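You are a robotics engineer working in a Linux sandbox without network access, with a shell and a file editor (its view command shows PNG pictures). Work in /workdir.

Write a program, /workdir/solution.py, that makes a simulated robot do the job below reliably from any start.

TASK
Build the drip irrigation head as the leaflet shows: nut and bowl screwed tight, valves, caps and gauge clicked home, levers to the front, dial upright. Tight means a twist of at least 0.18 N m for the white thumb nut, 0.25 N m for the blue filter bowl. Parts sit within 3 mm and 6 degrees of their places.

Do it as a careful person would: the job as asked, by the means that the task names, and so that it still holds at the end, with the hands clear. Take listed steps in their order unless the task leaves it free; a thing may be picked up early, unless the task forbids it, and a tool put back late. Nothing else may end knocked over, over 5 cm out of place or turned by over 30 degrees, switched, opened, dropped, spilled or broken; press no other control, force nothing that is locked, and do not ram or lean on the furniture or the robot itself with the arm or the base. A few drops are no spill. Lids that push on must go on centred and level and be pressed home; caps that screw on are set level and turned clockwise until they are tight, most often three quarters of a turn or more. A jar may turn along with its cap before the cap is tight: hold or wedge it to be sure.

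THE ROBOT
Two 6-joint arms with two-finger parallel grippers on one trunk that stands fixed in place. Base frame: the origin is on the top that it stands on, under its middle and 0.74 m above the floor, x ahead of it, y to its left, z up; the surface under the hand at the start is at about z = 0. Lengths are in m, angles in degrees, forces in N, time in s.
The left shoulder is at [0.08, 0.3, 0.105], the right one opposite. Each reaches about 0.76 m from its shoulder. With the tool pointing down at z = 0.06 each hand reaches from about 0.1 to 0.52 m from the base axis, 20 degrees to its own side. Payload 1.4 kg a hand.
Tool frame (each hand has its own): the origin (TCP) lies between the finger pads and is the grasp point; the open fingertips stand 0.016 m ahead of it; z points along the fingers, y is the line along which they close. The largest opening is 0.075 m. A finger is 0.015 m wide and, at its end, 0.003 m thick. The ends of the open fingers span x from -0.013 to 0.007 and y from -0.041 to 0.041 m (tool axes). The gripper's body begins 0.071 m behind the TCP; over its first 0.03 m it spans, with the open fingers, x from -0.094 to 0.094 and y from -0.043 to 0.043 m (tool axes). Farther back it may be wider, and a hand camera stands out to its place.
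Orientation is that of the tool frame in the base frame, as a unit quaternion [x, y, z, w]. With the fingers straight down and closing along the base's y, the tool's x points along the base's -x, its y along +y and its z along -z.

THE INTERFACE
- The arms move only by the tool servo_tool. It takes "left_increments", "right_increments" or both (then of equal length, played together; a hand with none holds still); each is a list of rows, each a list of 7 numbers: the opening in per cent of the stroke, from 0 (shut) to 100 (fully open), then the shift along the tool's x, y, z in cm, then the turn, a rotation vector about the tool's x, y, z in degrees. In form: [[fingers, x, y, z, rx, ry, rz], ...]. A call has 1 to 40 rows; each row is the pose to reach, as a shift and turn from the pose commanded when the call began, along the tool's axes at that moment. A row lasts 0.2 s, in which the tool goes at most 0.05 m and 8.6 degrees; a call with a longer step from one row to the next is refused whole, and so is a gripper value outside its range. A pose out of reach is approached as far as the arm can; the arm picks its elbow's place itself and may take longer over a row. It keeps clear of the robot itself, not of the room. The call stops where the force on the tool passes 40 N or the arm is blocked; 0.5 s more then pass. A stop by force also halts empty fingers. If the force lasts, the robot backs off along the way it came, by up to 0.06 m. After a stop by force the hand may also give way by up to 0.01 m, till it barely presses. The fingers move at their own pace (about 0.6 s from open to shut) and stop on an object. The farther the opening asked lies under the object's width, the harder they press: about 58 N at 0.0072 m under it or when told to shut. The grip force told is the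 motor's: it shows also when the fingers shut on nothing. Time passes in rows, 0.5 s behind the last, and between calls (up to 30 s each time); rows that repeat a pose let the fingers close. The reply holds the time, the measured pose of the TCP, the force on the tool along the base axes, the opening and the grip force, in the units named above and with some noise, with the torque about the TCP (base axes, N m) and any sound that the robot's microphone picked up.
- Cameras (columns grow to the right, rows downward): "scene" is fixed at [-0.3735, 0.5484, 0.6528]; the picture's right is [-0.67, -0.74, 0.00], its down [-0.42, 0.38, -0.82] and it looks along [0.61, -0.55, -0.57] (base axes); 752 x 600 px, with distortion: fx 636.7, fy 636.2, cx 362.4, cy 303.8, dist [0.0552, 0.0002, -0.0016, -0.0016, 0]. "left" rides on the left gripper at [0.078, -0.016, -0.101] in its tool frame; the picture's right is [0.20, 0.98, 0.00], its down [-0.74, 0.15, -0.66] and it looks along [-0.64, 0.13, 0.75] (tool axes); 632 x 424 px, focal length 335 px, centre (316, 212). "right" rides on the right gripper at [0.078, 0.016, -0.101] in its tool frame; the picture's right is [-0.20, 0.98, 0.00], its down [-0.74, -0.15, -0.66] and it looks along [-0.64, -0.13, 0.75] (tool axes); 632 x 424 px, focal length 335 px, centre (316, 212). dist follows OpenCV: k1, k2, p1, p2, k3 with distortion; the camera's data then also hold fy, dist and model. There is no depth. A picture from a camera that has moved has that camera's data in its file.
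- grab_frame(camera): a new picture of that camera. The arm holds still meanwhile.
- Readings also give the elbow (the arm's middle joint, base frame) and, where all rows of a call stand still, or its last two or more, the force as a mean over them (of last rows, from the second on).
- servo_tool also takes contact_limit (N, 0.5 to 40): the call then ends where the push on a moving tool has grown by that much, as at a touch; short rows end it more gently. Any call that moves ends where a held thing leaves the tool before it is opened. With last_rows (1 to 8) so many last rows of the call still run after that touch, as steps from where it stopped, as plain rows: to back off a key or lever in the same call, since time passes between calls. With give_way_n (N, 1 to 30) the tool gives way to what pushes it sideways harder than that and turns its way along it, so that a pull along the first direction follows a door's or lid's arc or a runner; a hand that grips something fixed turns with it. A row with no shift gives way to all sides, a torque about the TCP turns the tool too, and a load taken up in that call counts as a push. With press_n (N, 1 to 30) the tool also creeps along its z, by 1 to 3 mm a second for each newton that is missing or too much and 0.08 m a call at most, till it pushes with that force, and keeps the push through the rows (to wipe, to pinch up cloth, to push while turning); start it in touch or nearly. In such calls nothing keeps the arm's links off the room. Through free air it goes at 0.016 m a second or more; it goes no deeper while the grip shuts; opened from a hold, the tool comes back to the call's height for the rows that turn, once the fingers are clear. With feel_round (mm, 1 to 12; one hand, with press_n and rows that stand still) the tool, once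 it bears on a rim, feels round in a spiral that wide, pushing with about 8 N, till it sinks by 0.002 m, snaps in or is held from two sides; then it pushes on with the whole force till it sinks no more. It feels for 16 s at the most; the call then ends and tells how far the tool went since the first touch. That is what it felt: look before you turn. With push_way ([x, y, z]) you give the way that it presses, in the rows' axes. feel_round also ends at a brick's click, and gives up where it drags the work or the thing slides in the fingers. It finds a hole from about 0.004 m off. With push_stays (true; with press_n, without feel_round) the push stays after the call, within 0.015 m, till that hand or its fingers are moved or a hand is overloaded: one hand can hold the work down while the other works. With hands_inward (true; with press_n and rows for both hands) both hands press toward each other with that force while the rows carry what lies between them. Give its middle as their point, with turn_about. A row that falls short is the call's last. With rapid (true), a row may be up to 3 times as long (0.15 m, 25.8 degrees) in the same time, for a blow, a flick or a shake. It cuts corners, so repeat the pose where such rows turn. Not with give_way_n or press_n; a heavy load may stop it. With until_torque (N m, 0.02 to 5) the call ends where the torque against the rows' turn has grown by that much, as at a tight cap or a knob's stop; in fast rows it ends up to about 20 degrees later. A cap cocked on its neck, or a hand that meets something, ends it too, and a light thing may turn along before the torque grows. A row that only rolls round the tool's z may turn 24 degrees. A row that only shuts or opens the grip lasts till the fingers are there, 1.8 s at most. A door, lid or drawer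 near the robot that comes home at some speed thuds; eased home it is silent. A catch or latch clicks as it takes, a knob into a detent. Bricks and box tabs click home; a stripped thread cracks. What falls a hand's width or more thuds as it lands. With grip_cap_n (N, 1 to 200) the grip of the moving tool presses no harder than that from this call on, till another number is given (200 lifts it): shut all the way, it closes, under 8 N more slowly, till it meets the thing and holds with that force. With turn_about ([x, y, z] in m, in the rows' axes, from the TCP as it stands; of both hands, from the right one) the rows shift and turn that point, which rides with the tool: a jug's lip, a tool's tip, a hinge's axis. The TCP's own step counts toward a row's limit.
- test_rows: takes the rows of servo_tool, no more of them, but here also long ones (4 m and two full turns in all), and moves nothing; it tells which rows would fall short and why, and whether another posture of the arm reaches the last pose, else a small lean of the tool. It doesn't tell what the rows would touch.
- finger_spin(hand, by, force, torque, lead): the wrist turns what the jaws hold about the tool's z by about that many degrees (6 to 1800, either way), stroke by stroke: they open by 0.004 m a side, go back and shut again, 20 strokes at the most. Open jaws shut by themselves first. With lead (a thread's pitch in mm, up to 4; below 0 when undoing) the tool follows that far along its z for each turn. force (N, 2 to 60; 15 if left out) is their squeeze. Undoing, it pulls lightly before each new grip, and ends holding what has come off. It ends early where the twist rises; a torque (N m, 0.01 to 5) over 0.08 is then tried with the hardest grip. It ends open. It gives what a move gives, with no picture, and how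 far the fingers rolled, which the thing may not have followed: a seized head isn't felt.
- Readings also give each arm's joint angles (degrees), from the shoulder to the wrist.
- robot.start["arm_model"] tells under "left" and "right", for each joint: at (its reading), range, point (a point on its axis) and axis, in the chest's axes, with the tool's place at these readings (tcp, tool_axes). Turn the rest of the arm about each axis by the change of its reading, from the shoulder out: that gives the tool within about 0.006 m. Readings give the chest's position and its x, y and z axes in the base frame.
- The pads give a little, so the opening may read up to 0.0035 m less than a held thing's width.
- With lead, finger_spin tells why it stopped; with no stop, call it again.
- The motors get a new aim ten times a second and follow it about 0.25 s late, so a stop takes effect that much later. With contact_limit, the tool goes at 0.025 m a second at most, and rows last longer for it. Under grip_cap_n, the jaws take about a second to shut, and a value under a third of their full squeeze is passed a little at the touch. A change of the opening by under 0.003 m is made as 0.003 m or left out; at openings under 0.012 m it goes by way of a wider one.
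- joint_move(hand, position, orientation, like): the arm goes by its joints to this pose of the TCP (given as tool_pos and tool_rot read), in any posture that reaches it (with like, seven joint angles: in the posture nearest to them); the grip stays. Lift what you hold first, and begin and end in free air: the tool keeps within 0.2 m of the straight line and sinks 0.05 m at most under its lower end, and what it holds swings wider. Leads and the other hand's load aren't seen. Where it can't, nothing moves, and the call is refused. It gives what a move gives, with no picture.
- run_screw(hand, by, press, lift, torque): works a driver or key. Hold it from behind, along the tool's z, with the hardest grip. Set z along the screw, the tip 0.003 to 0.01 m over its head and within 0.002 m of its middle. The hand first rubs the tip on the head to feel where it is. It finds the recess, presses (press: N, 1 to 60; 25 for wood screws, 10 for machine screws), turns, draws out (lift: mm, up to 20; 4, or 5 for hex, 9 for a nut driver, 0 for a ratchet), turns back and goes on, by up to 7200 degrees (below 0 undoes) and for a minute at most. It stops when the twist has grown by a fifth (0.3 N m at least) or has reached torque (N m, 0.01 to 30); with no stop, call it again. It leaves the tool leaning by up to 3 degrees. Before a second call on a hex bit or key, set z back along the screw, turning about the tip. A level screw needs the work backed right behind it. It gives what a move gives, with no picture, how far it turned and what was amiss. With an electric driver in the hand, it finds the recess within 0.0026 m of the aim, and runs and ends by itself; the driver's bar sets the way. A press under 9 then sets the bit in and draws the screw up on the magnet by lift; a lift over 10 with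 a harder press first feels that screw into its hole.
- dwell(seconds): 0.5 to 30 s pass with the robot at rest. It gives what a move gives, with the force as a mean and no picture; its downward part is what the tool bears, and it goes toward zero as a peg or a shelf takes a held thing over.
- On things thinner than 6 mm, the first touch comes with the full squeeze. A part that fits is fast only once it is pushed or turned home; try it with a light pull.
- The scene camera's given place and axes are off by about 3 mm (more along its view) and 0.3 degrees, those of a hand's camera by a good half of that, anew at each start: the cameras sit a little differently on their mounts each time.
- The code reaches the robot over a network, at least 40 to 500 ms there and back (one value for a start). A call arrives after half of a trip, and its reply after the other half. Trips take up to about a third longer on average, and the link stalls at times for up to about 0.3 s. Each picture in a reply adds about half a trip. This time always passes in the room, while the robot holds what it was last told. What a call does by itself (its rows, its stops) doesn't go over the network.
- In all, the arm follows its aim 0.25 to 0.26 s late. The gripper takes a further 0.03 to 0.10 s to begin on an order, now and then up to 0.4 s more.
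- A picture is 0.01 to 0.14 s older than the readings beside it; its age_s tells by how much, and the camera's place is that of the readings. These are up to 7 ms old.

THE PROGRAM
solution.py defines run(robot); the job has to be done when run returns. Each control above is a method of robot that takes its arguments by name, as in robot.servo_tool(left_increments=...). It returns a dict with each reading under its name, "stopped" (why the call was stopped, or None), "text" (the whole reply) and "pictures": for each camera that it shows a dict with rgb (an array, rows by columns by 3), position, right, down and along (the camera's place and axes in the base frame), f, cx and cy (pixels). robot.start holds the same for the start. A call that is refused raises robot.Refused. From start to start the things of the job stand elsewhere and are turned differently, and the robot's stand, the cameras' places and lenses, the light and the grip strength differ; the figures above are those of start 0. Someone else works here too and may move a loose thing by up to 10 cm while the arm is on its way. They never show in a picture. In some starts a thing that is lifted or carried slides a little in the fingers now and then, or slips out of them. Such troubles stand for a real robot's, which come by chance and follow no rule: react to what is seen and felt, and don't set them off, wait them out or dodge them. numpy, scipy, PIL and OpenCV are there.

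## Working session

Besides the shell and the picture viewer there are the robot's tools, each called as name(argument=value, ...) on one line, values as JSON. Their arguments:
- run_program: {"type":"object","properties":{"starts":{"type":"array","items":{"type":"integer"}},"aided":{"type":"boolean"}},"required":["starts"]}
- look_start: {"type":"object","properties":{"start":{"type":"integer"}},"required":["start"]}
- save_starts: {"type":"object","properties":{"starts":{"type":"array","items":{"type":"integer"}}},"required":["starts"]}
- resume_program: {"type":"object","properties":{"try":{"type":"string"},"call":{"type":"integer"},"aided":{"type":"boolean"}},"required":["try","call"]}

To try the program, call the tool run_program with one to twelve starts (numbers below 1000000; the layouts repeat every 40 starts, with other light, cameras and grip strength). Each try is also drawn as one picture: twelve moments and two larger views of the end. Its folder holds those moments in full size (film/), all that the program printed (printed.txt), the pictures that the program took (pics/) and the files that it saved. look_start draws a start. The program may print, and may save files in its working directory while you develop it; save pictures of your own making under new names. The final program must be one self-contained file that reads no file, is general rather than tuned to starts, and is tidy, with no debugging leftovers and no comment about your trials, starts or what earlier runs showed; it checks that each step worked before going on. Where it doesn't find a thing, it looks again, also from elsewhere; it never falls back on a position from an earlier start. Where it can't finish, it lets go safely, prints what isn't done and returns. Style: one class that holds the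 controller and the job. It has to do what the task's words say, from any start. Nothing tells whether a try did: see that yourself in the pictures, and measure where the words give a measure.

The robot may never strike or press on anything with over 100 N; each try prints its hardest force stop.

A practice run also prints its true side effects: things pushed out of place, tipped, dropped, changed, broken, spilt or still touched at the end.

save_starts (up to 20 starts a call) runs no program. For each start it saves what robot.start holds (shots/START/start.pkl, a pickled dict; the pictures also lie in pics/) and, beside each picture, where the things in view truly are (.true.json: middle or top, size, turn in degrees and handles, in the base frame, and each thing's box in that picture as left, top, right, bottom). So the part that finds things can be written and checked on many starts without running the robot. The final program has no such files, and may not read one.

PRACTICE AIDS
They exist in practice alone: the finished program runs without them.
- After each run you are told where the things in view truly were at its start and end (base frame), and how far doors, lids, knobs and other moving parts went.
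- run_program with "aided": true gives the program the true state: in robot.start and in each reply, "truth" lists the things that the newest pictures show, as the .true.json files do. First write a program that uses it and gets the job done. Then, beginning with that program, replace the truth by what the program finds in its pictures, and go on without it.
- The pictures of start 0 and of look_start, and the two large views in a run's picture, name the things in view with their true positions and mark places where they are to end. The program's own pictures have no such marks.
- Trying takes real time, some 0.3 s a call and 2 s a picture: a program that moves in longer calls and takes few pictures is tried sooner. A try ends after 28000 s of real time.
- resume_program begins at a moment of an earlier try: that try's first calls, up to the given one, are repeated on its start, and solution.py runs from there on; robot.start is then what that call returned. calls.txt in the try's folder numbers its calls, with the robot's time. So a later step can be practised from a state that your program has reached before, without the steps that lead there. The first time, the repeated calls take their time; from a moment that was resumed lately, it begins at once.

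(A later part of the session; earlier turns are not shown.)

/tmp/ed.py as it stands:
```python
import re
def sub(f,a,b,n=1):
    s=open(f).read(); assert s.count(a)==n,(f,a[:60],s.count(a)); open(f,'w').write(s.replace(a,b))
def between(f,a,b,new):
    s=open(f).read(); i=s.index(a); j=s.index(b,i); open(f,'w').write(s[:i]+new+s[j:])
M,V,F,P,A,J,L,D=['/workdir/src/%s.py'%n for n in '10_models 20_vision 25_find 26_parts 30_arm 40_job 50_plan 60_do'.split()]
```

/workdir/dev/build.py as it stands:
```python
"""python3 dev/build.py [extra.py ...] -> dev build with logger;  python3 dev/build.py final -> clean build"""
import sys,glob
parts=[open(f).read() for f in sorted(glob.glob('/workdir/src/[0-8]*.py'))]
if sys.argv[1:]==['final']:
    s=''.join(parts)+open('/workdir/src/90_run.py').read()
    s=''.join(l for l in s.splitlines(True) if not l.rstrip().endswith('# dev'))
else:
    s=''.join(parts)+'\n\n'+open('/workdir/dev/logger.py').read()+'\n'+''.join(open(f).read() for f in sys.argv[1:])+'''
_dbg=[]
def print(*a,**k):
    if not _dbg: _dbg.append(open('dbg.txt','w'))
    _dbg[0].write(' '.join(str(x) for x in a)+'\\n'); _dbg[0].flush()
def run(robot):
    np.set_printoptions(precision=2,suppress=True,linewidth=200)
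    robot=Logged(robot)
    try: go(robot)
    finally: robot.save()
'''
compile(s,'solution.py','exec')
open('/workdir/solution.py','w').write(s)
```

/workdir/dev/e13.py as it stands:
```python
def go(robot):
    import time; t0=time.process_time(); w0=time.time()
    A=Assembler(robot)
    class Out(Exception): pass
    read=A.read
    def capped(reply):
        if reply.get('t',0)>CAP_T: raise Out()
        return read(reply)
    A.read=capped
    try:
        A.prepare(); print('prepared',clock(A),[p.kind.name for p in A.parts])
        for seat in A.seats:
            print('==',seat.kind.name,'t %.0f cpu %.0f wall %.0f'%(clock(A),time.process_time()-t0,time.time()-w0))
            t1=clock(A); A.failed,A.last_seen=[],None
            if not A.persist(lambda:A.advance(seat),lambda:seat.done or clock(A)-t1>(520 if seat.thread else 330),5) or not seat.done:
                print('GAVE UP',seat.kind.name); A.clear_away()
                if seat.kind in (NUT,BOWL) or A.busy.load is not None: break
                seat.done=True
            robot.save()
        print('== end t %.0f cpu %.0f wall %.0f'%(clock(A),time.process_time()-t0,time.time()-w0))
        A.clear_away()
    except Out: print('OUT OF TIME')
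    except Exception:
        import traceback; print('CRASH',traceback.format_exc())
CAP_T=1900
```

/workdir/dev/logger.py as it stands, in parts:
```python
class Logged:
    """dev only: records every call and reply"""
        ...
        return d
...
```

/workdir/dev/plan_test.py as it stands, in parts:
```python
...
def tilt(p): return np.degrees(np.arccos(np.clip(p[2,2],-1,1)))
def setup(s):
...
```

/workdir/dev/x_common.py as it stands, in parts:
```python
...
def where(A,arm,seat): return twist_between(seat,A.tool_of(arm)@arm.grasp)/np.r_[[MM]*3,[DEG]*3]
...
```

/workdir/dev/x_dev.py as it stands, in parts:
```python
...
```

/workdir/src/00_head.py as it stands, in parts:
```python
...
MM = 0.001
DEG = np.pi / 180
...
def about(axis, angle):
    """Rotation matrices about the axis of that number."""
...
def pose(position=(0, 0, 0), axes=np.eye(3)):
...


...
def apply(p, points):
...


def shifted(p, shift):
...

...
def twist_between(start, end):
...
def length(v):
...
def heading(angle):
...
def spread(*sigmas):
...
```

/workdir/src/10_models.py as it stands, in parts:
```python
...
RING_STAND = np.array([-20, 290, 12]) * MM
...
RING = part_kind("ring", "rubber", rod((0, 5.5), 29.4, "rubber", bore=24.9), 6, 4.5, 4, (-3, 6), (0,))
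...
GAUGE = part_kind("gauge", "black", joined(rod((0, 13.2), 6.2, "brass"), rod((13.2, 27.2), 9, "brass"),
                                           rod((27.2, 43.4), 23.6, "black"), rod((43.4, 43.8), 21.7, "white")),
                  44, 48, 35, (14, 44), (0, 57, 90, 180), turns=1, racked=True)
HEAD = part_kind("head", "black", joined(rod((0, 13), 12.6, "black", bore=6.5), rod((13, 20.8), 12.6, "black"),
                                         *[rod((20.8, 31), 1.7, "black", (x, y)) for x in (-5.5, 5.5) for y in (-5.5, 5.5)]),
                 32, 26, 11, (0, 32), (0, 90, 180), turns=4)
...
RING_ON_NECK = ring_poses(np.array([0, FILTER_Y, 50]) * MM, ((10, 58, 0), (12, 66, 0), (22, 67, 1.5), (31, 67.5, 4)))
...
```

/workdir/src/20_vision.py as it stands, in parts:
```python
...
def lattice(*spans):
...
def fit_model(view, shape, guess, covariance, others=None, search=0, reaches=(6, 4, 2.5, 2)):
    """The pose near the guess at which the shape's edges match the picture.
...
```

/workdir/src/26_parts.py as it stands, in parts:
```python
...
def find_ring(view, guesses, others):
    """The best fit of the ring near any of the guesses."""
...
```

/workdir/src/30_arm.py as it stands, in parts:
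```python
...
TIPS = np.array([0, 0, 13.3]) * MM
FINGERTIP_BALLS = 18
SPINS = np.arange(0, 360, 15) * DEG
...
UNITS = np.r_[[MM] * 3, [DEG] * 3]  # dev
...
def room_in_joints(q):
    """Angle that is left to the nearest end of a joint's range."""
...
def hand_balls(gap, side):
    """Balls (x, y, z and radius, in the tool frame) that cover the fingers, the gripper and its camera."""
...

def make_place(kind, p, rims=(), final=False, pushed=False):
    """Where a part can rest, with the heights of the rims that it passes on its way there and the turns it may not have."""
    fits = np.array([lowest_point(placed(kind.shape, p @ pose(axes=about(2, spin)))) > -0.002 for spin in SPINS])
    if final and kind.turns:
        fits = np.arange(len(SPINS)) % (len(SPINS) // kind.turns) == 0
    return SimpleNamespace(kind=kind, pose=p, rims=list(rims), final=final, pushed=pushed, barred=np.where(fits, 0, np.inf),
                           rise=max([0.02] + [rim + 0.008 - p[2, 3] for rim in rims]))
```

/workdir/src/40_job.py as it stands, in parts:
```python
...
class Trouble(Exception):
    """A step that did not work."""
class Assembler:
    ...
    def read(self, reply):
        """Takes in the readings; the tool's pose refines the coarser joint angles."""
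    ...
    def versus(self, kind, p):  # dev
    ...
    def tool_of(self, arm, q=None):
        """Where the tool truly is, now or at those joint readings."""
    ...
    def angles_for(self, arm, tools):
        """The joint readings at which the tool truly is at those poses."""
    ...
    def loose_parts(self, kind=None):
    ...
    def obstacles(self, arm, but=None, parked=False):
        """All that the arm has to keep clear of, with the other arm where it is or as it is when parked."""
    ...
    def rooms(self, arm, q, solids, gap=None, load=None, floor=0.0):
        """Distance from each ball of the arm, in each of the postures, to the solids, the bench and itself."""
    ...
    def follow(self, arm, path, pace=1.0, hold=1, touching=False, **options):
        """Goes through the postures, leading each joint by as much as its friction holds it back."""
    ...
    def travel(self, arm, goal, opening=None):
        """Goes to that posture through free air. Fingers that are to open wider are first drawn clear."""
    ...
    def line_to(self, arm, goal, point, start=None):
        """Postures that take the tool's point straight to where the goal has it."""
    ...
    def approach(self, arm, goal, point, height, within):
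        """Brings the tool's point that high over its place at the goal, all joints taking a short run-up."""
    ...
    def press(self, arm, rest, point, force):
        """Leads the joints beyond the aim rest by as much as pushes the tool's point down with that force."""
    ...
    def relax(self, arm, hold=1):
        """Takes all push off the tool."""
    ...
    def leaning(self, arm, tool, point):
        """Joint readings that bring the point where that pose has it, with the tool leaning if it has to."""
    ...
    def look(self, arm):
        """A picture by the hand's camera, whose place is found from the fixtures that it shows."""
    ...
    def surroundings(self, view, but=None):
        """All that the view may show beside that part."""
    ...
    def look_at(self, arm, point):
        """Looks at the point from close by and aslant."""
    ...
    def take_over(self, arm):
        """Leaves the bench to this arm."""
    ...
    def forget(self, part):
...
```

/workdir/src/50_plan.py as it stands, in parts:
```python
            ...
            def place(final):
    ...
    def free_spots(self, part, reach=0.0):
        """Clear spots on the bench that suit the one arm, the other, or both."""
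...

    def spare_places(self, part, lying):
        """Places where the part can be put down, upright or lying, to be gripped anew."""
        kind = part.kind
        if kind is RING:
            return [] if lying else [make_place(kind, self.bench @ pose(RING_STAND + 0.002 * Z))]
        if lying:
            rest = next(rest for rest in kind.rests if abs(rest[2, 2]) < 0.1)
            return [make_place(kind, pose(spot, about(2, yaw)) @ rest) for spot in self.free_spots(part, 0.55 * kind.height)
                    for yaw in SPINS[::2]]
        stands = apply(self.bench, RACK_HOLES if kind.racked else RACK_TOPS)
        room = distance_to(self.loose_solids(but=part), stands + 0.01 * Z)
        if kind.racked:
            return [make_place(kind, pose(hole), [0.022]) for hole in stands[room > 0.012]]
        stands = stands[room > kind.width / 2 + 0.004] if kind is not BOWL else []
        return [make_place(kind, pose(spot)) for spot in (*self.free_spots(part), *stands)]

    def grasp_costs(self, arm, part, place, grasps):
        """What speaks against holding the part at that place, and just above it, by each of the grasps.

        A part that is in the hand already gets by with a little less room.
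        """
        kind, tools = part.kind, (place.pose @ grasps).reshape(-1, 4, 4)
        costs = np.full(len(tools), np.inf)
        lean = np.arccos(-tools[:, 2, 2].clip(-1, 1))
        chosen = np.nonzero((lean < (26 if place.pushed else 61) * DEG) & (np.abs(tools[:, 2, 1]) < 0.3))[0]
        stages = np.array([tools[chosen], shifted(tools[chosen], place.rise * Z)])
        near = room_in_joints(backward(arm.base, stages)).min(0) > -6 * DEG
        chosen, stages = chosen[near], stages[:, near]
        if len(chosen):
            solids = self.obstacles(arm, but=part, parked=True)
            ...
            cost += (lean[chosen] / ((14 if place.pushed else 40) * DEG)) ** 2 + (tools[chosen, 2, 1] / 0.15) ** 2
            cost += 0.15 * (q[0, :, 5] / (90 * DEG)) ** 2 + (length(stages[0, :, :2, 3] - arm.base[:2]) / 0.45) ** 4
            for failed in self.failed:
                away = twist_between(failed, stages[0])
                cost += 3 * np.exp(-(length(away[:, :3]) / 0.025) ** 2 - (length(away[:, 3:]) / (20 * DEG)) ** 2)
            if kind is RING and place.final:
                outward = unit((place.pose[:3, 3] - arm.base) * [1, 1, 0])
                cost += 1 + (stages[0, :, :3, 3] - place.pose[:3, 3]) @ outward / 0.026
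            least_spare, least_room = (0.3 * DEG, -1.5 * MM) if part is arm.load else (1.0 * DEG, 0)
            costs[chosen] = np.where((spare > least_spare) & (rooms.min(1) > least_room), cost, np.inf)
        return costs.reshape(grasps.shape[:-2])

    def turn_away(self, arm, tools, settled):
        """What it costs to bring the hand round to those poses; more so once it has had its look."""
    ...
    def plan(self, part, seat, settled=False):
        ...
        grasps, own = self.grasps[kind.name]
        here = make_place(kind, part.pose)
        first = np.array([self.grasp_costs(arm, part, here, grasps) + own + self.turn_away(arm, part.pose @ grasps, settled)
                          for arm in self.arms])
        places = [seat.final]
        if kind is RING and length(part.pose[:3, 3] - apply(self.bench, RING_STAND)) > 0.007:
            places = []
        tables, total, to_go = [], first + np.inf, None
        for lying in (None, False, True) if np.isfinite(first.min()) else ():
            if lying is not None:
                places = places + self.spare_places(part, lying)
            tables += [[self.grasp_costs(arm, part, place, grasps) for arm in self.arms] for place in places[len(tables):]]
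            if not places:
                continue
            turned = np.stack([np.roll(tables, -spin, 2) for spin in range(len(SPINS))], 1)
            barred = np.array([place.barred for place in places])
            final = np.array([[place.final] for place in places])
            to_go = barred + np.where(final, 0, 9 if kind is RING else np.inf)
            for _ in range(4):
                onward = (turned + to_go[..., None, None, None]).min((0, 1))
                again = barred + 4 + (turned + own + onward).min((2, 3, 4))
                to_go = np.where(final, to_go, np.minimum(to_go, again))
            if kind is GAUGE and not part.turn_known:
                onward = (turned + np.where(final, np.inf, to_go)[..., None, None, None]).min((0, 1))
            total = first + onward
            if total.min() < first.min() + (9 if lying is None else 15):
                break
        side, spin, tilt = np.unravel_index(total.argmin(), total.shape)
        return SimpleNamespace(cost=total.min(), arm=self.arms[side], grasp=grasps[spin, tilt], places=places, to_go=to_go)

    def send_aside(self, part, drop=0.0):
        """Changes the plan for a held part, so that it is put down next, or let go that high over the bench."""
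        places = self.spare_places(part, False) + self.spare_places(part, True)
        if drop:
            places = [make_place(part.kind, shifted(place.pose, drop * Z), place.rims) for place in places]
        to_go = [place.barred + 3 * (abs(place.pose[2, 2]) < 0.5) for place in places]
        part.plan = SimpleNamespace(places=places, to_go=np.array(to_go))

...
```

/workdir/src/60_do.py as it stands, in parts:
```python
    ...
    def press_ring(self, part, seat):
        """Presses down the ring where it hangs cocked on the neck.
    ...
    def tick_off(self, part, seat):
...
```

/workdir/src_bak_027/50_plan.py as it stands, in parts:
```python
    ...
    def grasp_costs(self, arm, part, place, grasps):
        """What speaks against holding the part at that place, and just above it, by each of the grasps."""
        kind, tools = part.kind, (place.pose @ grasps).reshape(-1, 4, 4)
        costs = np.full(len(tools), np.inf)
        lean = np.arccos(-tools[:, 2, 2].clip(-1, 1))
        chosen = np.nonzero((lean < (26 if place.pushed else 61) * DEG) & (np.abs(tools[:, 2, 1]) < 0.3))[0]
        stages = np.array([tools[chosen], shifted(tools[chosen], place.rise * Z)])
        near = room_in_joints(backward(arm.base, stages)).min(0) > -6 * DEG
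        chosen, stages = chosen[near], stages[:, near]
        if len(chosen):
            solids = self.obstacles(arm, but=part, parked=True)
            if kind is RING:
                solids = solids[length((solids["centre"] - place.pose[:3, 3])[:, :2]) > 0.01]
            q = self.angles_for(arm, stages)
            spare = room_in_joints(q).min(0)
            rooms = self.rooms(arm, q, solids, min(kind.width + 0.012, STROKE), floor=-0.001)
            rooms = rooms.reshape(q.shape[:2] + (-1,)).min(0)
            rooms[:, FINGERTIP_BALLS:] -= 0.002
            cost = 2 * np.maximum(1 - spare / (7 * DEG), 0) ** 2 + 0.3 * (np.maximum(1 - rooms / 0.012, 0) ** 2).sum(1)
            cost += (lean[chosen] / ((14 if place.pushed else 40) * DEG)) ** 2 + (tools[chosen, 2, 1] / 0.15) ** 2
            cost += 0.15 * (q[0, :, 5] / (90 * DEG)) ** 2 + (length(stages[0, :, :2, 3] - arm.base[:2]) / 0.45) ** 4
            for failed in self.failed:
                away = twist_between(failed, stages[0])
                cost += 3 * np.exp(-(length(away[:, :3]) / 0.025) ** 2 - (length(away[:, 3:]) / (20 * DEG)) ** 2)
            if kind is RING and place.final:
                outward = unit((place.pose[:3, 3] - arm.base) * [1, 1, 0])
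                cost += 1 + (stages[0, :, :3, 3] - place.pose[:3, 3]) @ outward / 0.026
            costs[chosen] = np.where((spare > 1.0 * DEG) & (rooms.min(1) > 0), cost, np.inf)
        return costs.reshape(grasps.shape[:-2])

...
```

```bash
cd /workdir && cat > /tmp/p2.py <<'E'
exec(open('/tmp/ed.py').read())
between(D,'''    def press_ring(''','''    # ------------------------------------------------------------ screwing''','''    def press_ring(self, part, seat):
        """Presses down the ring where it hangs cocked on the neck.

        While its high side stands over the neck, both fingertips tip that side down and draw it off the neck's top.
        Once it is all round the neck, they take the neck between them and push the ring to the shoulder.
        """
        high = np.arctan2(-part.pose[1, 2], -part.pose[0, 2])
        steep = part.pose[2, 2] < np.cos(19 * DEG)
        gap, radius, across, depth = (0.03, 0.017, 0, 0.07) if steep else (0.053, 0, 90, 0.057)
        spot = make_place(RING, pose(seat.pose[:3, 3] * [1, 1, 0] + radius * heading(high) + depth * Z))
        spins, tilts = lattice(high + (across + np.array([0, 12, -12, 180, 192, 168])) * DEG, np.arange(168, 193, 6) * DEG).T
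        ways = pose(axes=about(2, spins) @ about(1, tilts)) @ pose(-TIPS)
        costs = np.array([self.grasp_costs(arm, part, spot, ways) + self.turn_away(arm, spot.pose @ ways, False)
                          + 2 * np.abs(np.sin(spins - high - across * DEG)) for arm in self.arms])
        if not np.isfinite(costs.min()):
            raise Trouble("neither hand can press the ring down")
        side, best = np.unravel_index(costs.argmin(), costs.shape)
        arm, tool = self.arms[side], spot.pose @ ways[best]
        self.take_over(arm)
        self.trying = tool
        self.travel(arm, self.leaning(arm, shifted(tool, (0.155 - depth) * Z), TIPS), gap)
        self.look(arm)
        self.approach(arm, tool, TIPS, (0.088 if steep else 0.08) - depth, 0.8 * MM)
        path = self.line_to(arm, tool, TIPS) + self.line_to(arm, shifted(tool, 0.01 * steep * heading(high)), TIPS, tool)
        self.follow(arm, path, 0.1, 2, touching=True)
        print("  ring pressed", arm.name, steep, twist_between(tool, self.tool_of(arm)) / UNITS, arm.force, self.versus(RING, seat.pose))  # dev
        if not steep and apply(self.tool_of(arm), TIPS)[2] > depth + 0.006:
            self.press(arm, arm.aim, TIPS, 6)
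            print("  harder", twist_between(tool, self.tool_of(arm)) / UNITS, arm.force, self.versus(RING, seat.pose))  # dev
        self.relax(arm)

''')
between(D,'''        guesses = [*(self.bench @ RING_ON_NECK)''','''        self.forget(part)
        raise Trouble("the ring is not''','''        for _ in range(3):
            view = self.look_at(arm, seat.pose[:3, 3] + 0.01 * Z)
            others = self.surroundings(view, but=part)
            down = fit_model(view, RING.shape, shifted(seat.pose, MM * Z), spread([0.7 * MM] * 3, [DEG] * 3), others, 0, (3, 2, 2))
            fit = find_ring(view, [*(self.bench @ RING_ON_NECK), shifted(seat.pose, 0.02 * Z)], others)
            print("  ring %.2f %.2f n %d tilt %.0f high %.0f z %.1f" % (down.score, fit.score, fit.count, np.arccos(fit.pose[2, 2]) / DEG, np.arctan2(-fit.pose[1, 2], -fit.pose[0, 2]) / DEG, fit.pose[2, 3] / MM), self.versus(RING, seat.pose))  # dev
            if down.score > max(fit.score - 0.17, 0.5):
                return self.tick_off(part, seat)
            if fit.score > 0.55:
                part.pose = fit.pose
                return None
''')
E
python3 /tmp/p2.py; cd dev; cat > /tmp/q.py <<'E'
import sys; sys.path.insert(0,'/workdir/dev')
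from plan_test import *
np.set_printoptions(precision=1,suppress=True,linewidth=220)
def ranges(A,part,place,G,own):
    out=[]
    for arm in A.arms:
        c=A.grasp_costs(arm,part,place,G)+own; T=place.pose@G
        s=np.degrees(np.arcsin(T[...,2,0]))  # >0: camera side up = body down
        ok=np.isfinite(c); out.append('%s n%d body-down..%s'%(arm.name[0],ok.sum(),np.unique(s[ok].round()) if ok.any() else ''))
    return out
for s,kind in ((10,GAUGE),(22,HEAD),(28,HEAD)):
    A=setup(s)
    for seat in A.seats:
        if seat.kind is kind: break
        c=A.loose_parts(seat.kind)
        if c: c[0].pose=seat.pose; c[0].fitted=True
    G,own=A.grasps[kind.name]
    for part in A.loose_parts(kind):
        if tilt(part.pose)<20 or (kind is HEAD and part.pose[0,3]>0.16): continue
        print(s,part.pose[:3,3]/MM,'axis',part.pose[:3,2],ranges(A,part,make_place(kind,part.pose),G,own))
        for ly in (False,True):
            P=A.spare_places(part,ly); best={}
            for p in P:
                for arm in A.arms:
                    c=A.grasp_costs(arm,part,p,G)+own; T=p.pose@G; sl=np.degrees(np.arcsin(T[...,2,0]))[np.isfinite(c)]
                    if len(sl): k=round(p.pose[2,3]*1000); best[k]=(min(best.get(k,(0,0))[0],sl.min().round()),max(best.get(k,(0,0))[1],sl.max().round()))
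            print('   lying' if ly else '   upright',best)
E
OMP_NUM_THREADS=1 python3 /tmp/q.py
```

```text
10 [ 385.  -100.    43.8] axis [-0. -0. -1.] ['l n23 body-down..[-45. -40. -35. -30. -25. -20. -15.]', 'r n108 body-down..[-45. -40. -35. -30. -25. -20. -15. -10.  -5.   0.   5.  10.  15.  20.  25.  30.]']
   upright {8: (np.float64(-60.0), np.float64(50.0))}
   lying {24: (np.float64(-55.0), np.float64(40.0))}
22 [ 137.7 -287.3   12.6] axis [0.9 0.5 0. ] ['l n0 body-down..', 'r n0 body-down..']
   upright {0: (np.float64(-45.0), np.float64(35.0)), 21: (np.float64(-55.0), np.float64(45.0))}
   lying {13: (np.float64(-50.0), np.float64(35.0))}
28 [ 130.9 -343.5   12.6] axis [0.8 0.7 0. ] ['l n0 body-down..', 'r n0 body-down..']
   upright {0: (np.float64(-45.0), np.float64(35.0)), 21: (np.float64(-55.0), np.float64(45.0))}
   lying {13: (np.float64(-50.0), np.float64(35.0))}
```

```bash
cd /workdir/dev; cat > /tmp/q.py <<'E'
import sys; sys.path.insert(0,'/workdir/dev')
from plan_test import *
np.set_printoptions(precision=1,suppress=True,linewidth=220)
for s in (22,28,23,2,38,36):
    A=setup(s); kind=HEAD
    for seat in A.seats:
        if seat.kind is kind: break
        c=A.loose_parts(seat.kind)
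        if c: c[0].pose=seat.pose; c[0].fitted=True
    G,own=A.grasps[kind.name]
    for part in A.loose_parts(kind):
        m=apply(part.pose,kind.middle)
        if length((m-A.arms[1].base)[:2])>0.125: continue
        print(s,m/MM,'axis',part.pose[:3,2])
        T=(part.pose@G).reshape(-1,4,4); ok=np.isfinite(own.ravel())&(T[:,2,2]<-0.45)&(np.abs(T[:,2,1])<0.3); T=T[ok]
        for arm in A.arms:
            q=A.angles_for(arm,np.array([T,shifted(T,0.02*Z)])); sp=room_in_joints(q).min(0)
            R=A.rooms(arm,q,A.obstacles(arm,but=part,parked=True),0.038,floor=-0.001).reshape(2,len(T),-1).min(0); R[:,18:]-=0.002
            B=np.vstack([hand_balls(0.038,arm.side),np.zeros((6,4))])
            for k in np.argsort(-np.minimum(sp/DEG,R.min(1)/MM))[:3 if arm.side<0 else 1]:
                print('   ',arm.name,'z',T[k,:3,2],'x',T[k,:3,0],'spare %.0f room %.1f'%(sp[k]/DEG,R[k].min()/MM),B[R[k].argmin()]/MM,(q[0,k]/DEG).round())
E
OMP_NUM_THREADS=1 python3 /tmp/q.py
```

```text
22 [ 152.  -280.    12.6] axis [0.9 0.5 0. ]
    left z [-0.3 -0.4 -0.8] x [-0.8 -0.3  0.5] spare 20 room -3.4 [  80.  -16. -104.   21.] [-70.  62.  46.  53.  28. -97.]
    right z [-0.2  0.4 -0.9] x [-0.4  0.8  0.5] spare 18 room -4.9 [ -4.  -30.  -52.   11.5] [-32.  -1. 145.  63. -15.  28.]
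    right z [-0.5 -0.  -0.8] x [-0.7 -0.5  0.5] spare 14 room -11.4 [  80.   16. -104.   21.] [ 12.  11. 134.  68.  -5. -21.]
    right z [-0.3  0.6 -0.7] x [-0.3  0.6  0.7] spare 16 room -11.8 [-95. -36. -68.  10.] [-36.  16. 139.  66. -19.  20.]
28 [ 143.  -333.    12.6] axis [0.8 0.7 0. ]
    left z [-0.3 -0.5 -0.8] x [-0.7 -0.4  0.6] spare 1 room -11.7 [  80.  -16. -104.   21.] [ -73.   66.   42.   44.   26. -116.]
    right z [-0.3  0.4 -0.9] x [-0.6  0.7  0.5] spare 16 room -2.8 [  80.   16. -104.   21.] [-38.   7. 137.  66.  -6.  10.]
    right z [-0.4 -0.  -0.9] x [-0.7 -0.7  0.3] spare 16 room -3.9 [ -4.   30.  -52.   11.5] [  0.  -3. 142.  66.   2. -43.]
    right z [-0.5 -0.1 -0.9] x [-0.6 -0.7  0.4] spare 15 room -4.3 [-95. -36. -68.  10.] [  3.   1. 141.  66.   4. -40.]
23 [ 158.  -245.    12.6] axis [-1.   0.3  0. ]
    left z [-0.2 -0.7 -0.7] x [ 0.2  0.7 -0.7] spare 45 room 5.0 [  5.5 -20.5  12.5   1.5] [-75.  40.  83.  17.  23.  25.]
    right z [ 0.  0. -1.] x [-1.   0.3 -0. ] spare 24 room 7.5 [ -4.  -30.  -52.   11.5] [ 15. -24. 148.  57.  -0.  33.]
    right z [-0.1  0.  -1. ] x [-0.9  0.3  0.1] spare 24 room 7.2 [ -5.  -20.5  12.5   1.5] [ 13. -18. 145.  57.  -3.  30.]
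    right z [-0.2  0.1 -1. ] x [-0.9  0.3  0.2] spare 23 room 6.8 [ -5.  -20.5  12.5   1.5] [ 10. -13. 143.  59.  -5.  28.]
2 [ 163.  -239.    12.6] axis [-0.9 -0.4  0. ]
    left z [ 0.2 -0.5 -0.9] x [-0.4  0.8 -0.5] spare 39 room 5.5 [ 5.5 20.5 12.5  1.5] [-81.  48.  63.  40.  -8. -14.]
    right z [-0.1  0.2 -1. ] x [-0.4  0.9  0.3] spare 22 room -1.8 [-14. -28. -82.  16.] [ -7. -21. 150.  59. -13.  57.]
    right z [-0.  0. -1.] x [ 0.4 -0.9 -0. ] spare 22 room -2.9 [-14.  28. -82.  16.] [ 50. -29. 150.  59.  -0. -65.]
    right z [ 0.2 -0.5 -0.9] x [-0.4  0.8 -0.5] spare -4 room -3.8 [-47. -28. -82.  16.] [ 52. -23. 148.  70.  26. 121.]
38 [ 148.  -284.    12.6] axis [ 0.1 -1.   0. ]
    left z [-0.2 -0.5 -0.8] x [-0.2  0.8 -0.5] spare 17 room 0.4 [ 5.5 20.5 12.5  1.5] [-77.  61.  40.  50.  16.  -2.]
    right z [-0.1 -0.6 -0.8] x [ 0.2 -0.8  0.6] spare 15 room -3.3 [-48.   30.  -52.   11.5] [ 58.   8. 142.  67.  12. -40.]
    right z [-0.2 -0.5 -0.8] x [ 0.2 -0.8  0.5] spare 15 room -5.1 [ -4.   30.  -52.   11.5] [ 55.   3. 143.  66.  10. -43.]
    right z [-0.2 -0.4 -0.9] x [ 0.2 -0.9  0.4] spare 15 room -7.3 [ -4.   30.  -52.   11.5] [ 52.  -2. 144.  66.   8. -47.]
36 [ 168. -327.   16.] axis [0. 0. 1.]
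    left z [-0.2 -0.7 -0.7] x [ 0.2  0.7 -0.7] spare 21 room 0.5 [-95. -36. -68.  10.] [-76.  64.  40.  36.  22.  24.]
    right z [-0.   0.1 -1. ] x [-0.5  0.9  0.1] spare 24 room 5.6 [ -5.  -20.5  12.5   1.5] [-31. -20. 147.  57.  -3.  32.]
    right z [-0.1  0.2 -1. ] x [-0.4  0.9  0.2] spare 23 room 5.2 [ -5.  -20.5  12.5   1.5] [-33. -14. 145.  58.  -5.  29.]
    right z [-0.1  0.1 -1. ] x [-0.7  0.7  0.2] spare 23 room 5.2 [ -5.  -20.5  12.5   1.5] [-27. -12. 143.  58.  -3.  20.]
36 [ 169.  -253.    12.6] axis [-1.  -0.1  0. ]
    left z [ 0.  -0.5 -0.9] x [-0.1  0.9 -0.5] spare 38 room 5.1 [-95. -36. -68.  10.] [-78.  52.  57.  42.   4.   7.]
    right z [ 0.  -0.3 -1. ] x [ 0.1 -1.   0.3] spare 22 room 6.5 [-5.  20.5 12.5  1.5] [ 53. -13. 145.  59.  10. -40.]
    right z [ 0.  -0.5 -0.9] x [ 0.1 -0.9  0.5] spare 19 room 5.7 [-5.  20.5 12.5  1.5] [ 60.   3. 140.  62.  16. -31.]
    right z [-0.  0. -1.] x [ 0.1 -1.  -0. ] spare 23 room 0.6 [ -4.   30.  -52.   11.5] [ 41. -27. 149.  58.  -0. -53.]
```

```bash
cd /workdir && cat > /tmp/p3.py <<'E'
exec(open('/tmp/ed.py').read())
sub(L,'''        """What speaks against holding the part at that place, and just above it, by each of the grasps.

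        A part that is in the hand already gets by with a little less room.
        """
''','''        """What speaks against holding the part at that place, and just above it, by each of the grasps."""
''')
sub(L,'''            least_spare, least_room = (0.3 * DEG, -1.5 * MM) if part is arm.load else (1.0 * DEG, 0)
            costs[chosen] = np.where((spare > least_spare) & (rooms.min(1) > least_room), cost, np.inf)''','''            lack = np.max([-3 * rooms[:, :FINGERTIP_BALLS].min(1) / MM, -rooms.min(1) / MM, 6 * (1 - spare / DEG), 0 * spare], 0)
            costs[chosen] = np.where(lack < 4.5, cost + 3 * np.minimum(lack, 1) + 3 * lack, np.inf)''')
between(L,'''    def spare_places(''','''        kind = part.kind
        if kind is RING:''','''    def spare_places(self, part, lying, drop=0.0):
        """Places where the part can be put down, upright or lying, to be gripped anew; it is let go that high over them."""
''')
sub(L,'''            return [] if lying else [make_place(kind, self.bench @ pose(RING_STAND + 0.002 * Z))]''','''            return [] if lying else [make_place(kind, self.bench @ pose(RING_STAND + 0.002 * Z), drop=drop)]''')
sub(L,'''            return [make_place(kind, pose(spot, about(2, yaw)) @ rest) for spot in self.free_spots(part, 0.55 * kind.height)
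                    for yaw in SPINS[::2]]''','''            return [make_place(kind, pose(spot, about(2, yaw)) @ rest, drop=drop)
                    for spot in self.free_spots(part, 0.55 * kind.height) for yaw in SPINS[::2]]''')
sub(L,'make_place(kind, pose(hole), [0.022])','make_place(kind, pose(hole), [0.022], drop=drop)')
sub(L,'make_place(kind, pose(spot)) for spot in (*','make_place(kind, pose(spot), drop=drop) for spot in (*')
sub(L,'''        places = self.spare_places(part, False) + self.spare_places(part, True)
        if drop:
            places = [make_place(part.kind, shifted(place.pose, drop * Z), place.rims) for place in places]
''','''        places = self.spare_places(part, False, drop) + self.spare_places(part, True, drop)
''')
sub(L,'''        for lying in (None, False, True) if np.isfinite(first.min()) else ():
            if lying is not None:
                places = places + self.spare_places(part, lying)
''','''        for enough, *spares in ((9,), (15, False), (24, True), (0, True, 0.006)) if np.isfinite(first.min()) else ():
            if spares:
                places = places + self.spare_places(part, *spares)
''')
sub(L,'first.min() + (9 if lying is None else 15):','first.min() + enough:')
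between(A,'def make_place(','''    fits = np''','''def make_place(kind, p, rims=(), final=False, pushed=False, drop=0.0):
    """Where a part can rest, with the heights of the rims that it passes on its way there and the turns it may not have."""
''')
sub(A,'''    return SimpleNamespace(kind=kind, pose=p, rims=list(rims), final=final, pushed=pushed, barred=np.where(fits, 0, np.inf),
                           rise''','''    return SimpleNamespace(kind=kind, pose=shifted(p, drop * Z), rims=list(rims), final=final, pushed=pushed,
                           barred=np.where(fits, 0.5 * drop / MM, np.inf), rise''')
E
python3 /tmp/p3.py; cd dev; (OMP_NUM_THREADS=1 timeout 550 python3 plan_test.py $(seq 0 19) > /tmp/pt1.txt 2>&1 & OMP_NUM_THREADS=1 timeout 550 python3 plan_test.py $(seq 20 39) > /tmp/pt2.txt 2>&1; wait; cat /tmp/pt1.txt /tmp/pt2.txt | sed 's/head:RbR(9)//g' | cut -c1-220)
```

```text
0 16 bowl:LlL(8) 6s
1 16  5s
2 16  head:RlRbR(18) 13s
3 16  3s
4 16 gaug:RlRrR(14) 5s
5 16 head:RbR(10) head:RlRbR(14) 11s
6 16   11s
7 16  head:RlRbR(14) 10s
8 16  5s
9 16  5s
10 16 gaug:RlRrR(22) head:RbR(14) 6s
11 15  head:RlRbR(14) 16s
12 16 head:LbL(13) 7s
13 16  4s
14 16 head:RbR(10) 4s
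15 16 gaug:L(11) head:LlLbL(15) 9s
16 16 head:LbL(10) head:RbL(11) head:RbL(11) 10s
17 16 bowl:LlL(8) gaug:RlLrL(21) head:RlRbR(14) 13s
18 16 gaug:LrL(7) head:LbL(10) head:LlLbL(15) 12s
19 15 yell:RlLrL(19) head:LbL(10) 8s
20 16 head:LlLbL(14) head:LlLbL(14) 22s
21 16  head:RlRbR(14) 15s
22 15  head:LbR(34) 7s
23 16  head:RlRbR(14) head:RlRbR(14) 22s
24 16 gaug:LrL(12) head:RlRbR(15) 10s
25 16  8s
26 16 bowl:RlR(9) 5s
27 16 bowl:LlL(8) gree:RlRrR(18) 6s
28 15 head:RlRbR(29) 12s
29 16 bowl:LlL(8)   head:RlRbR(14) 13s
30 16  4s
31 16  3s
32 16 head:RlRbR(14) 12s
33 16 bowl:LbL(8) gaug:R(10)  5s
34 16 bowl:LlL(9)   8s
35 16 bowl:R(10)  6s
36 16  head:RlRbR(17) 15s
37 16  4s
38 16 bowl:LlL(8) head:RlRbR(14) head:LlRbR(22) 19s
39 16 bowl:LlL(8) head:RbR(14) 7s
```

```bash
cd /workdir && echo "CAP_T=2400" > dev/e13.py && python3 dev/build.py dev/x_dev.py dev/e13.py && python3 dev/names.py | grep -v 'unused local'
```

```text
undefined go in run
unused Assembler
unused CAP_T
unused build
unused clock
```

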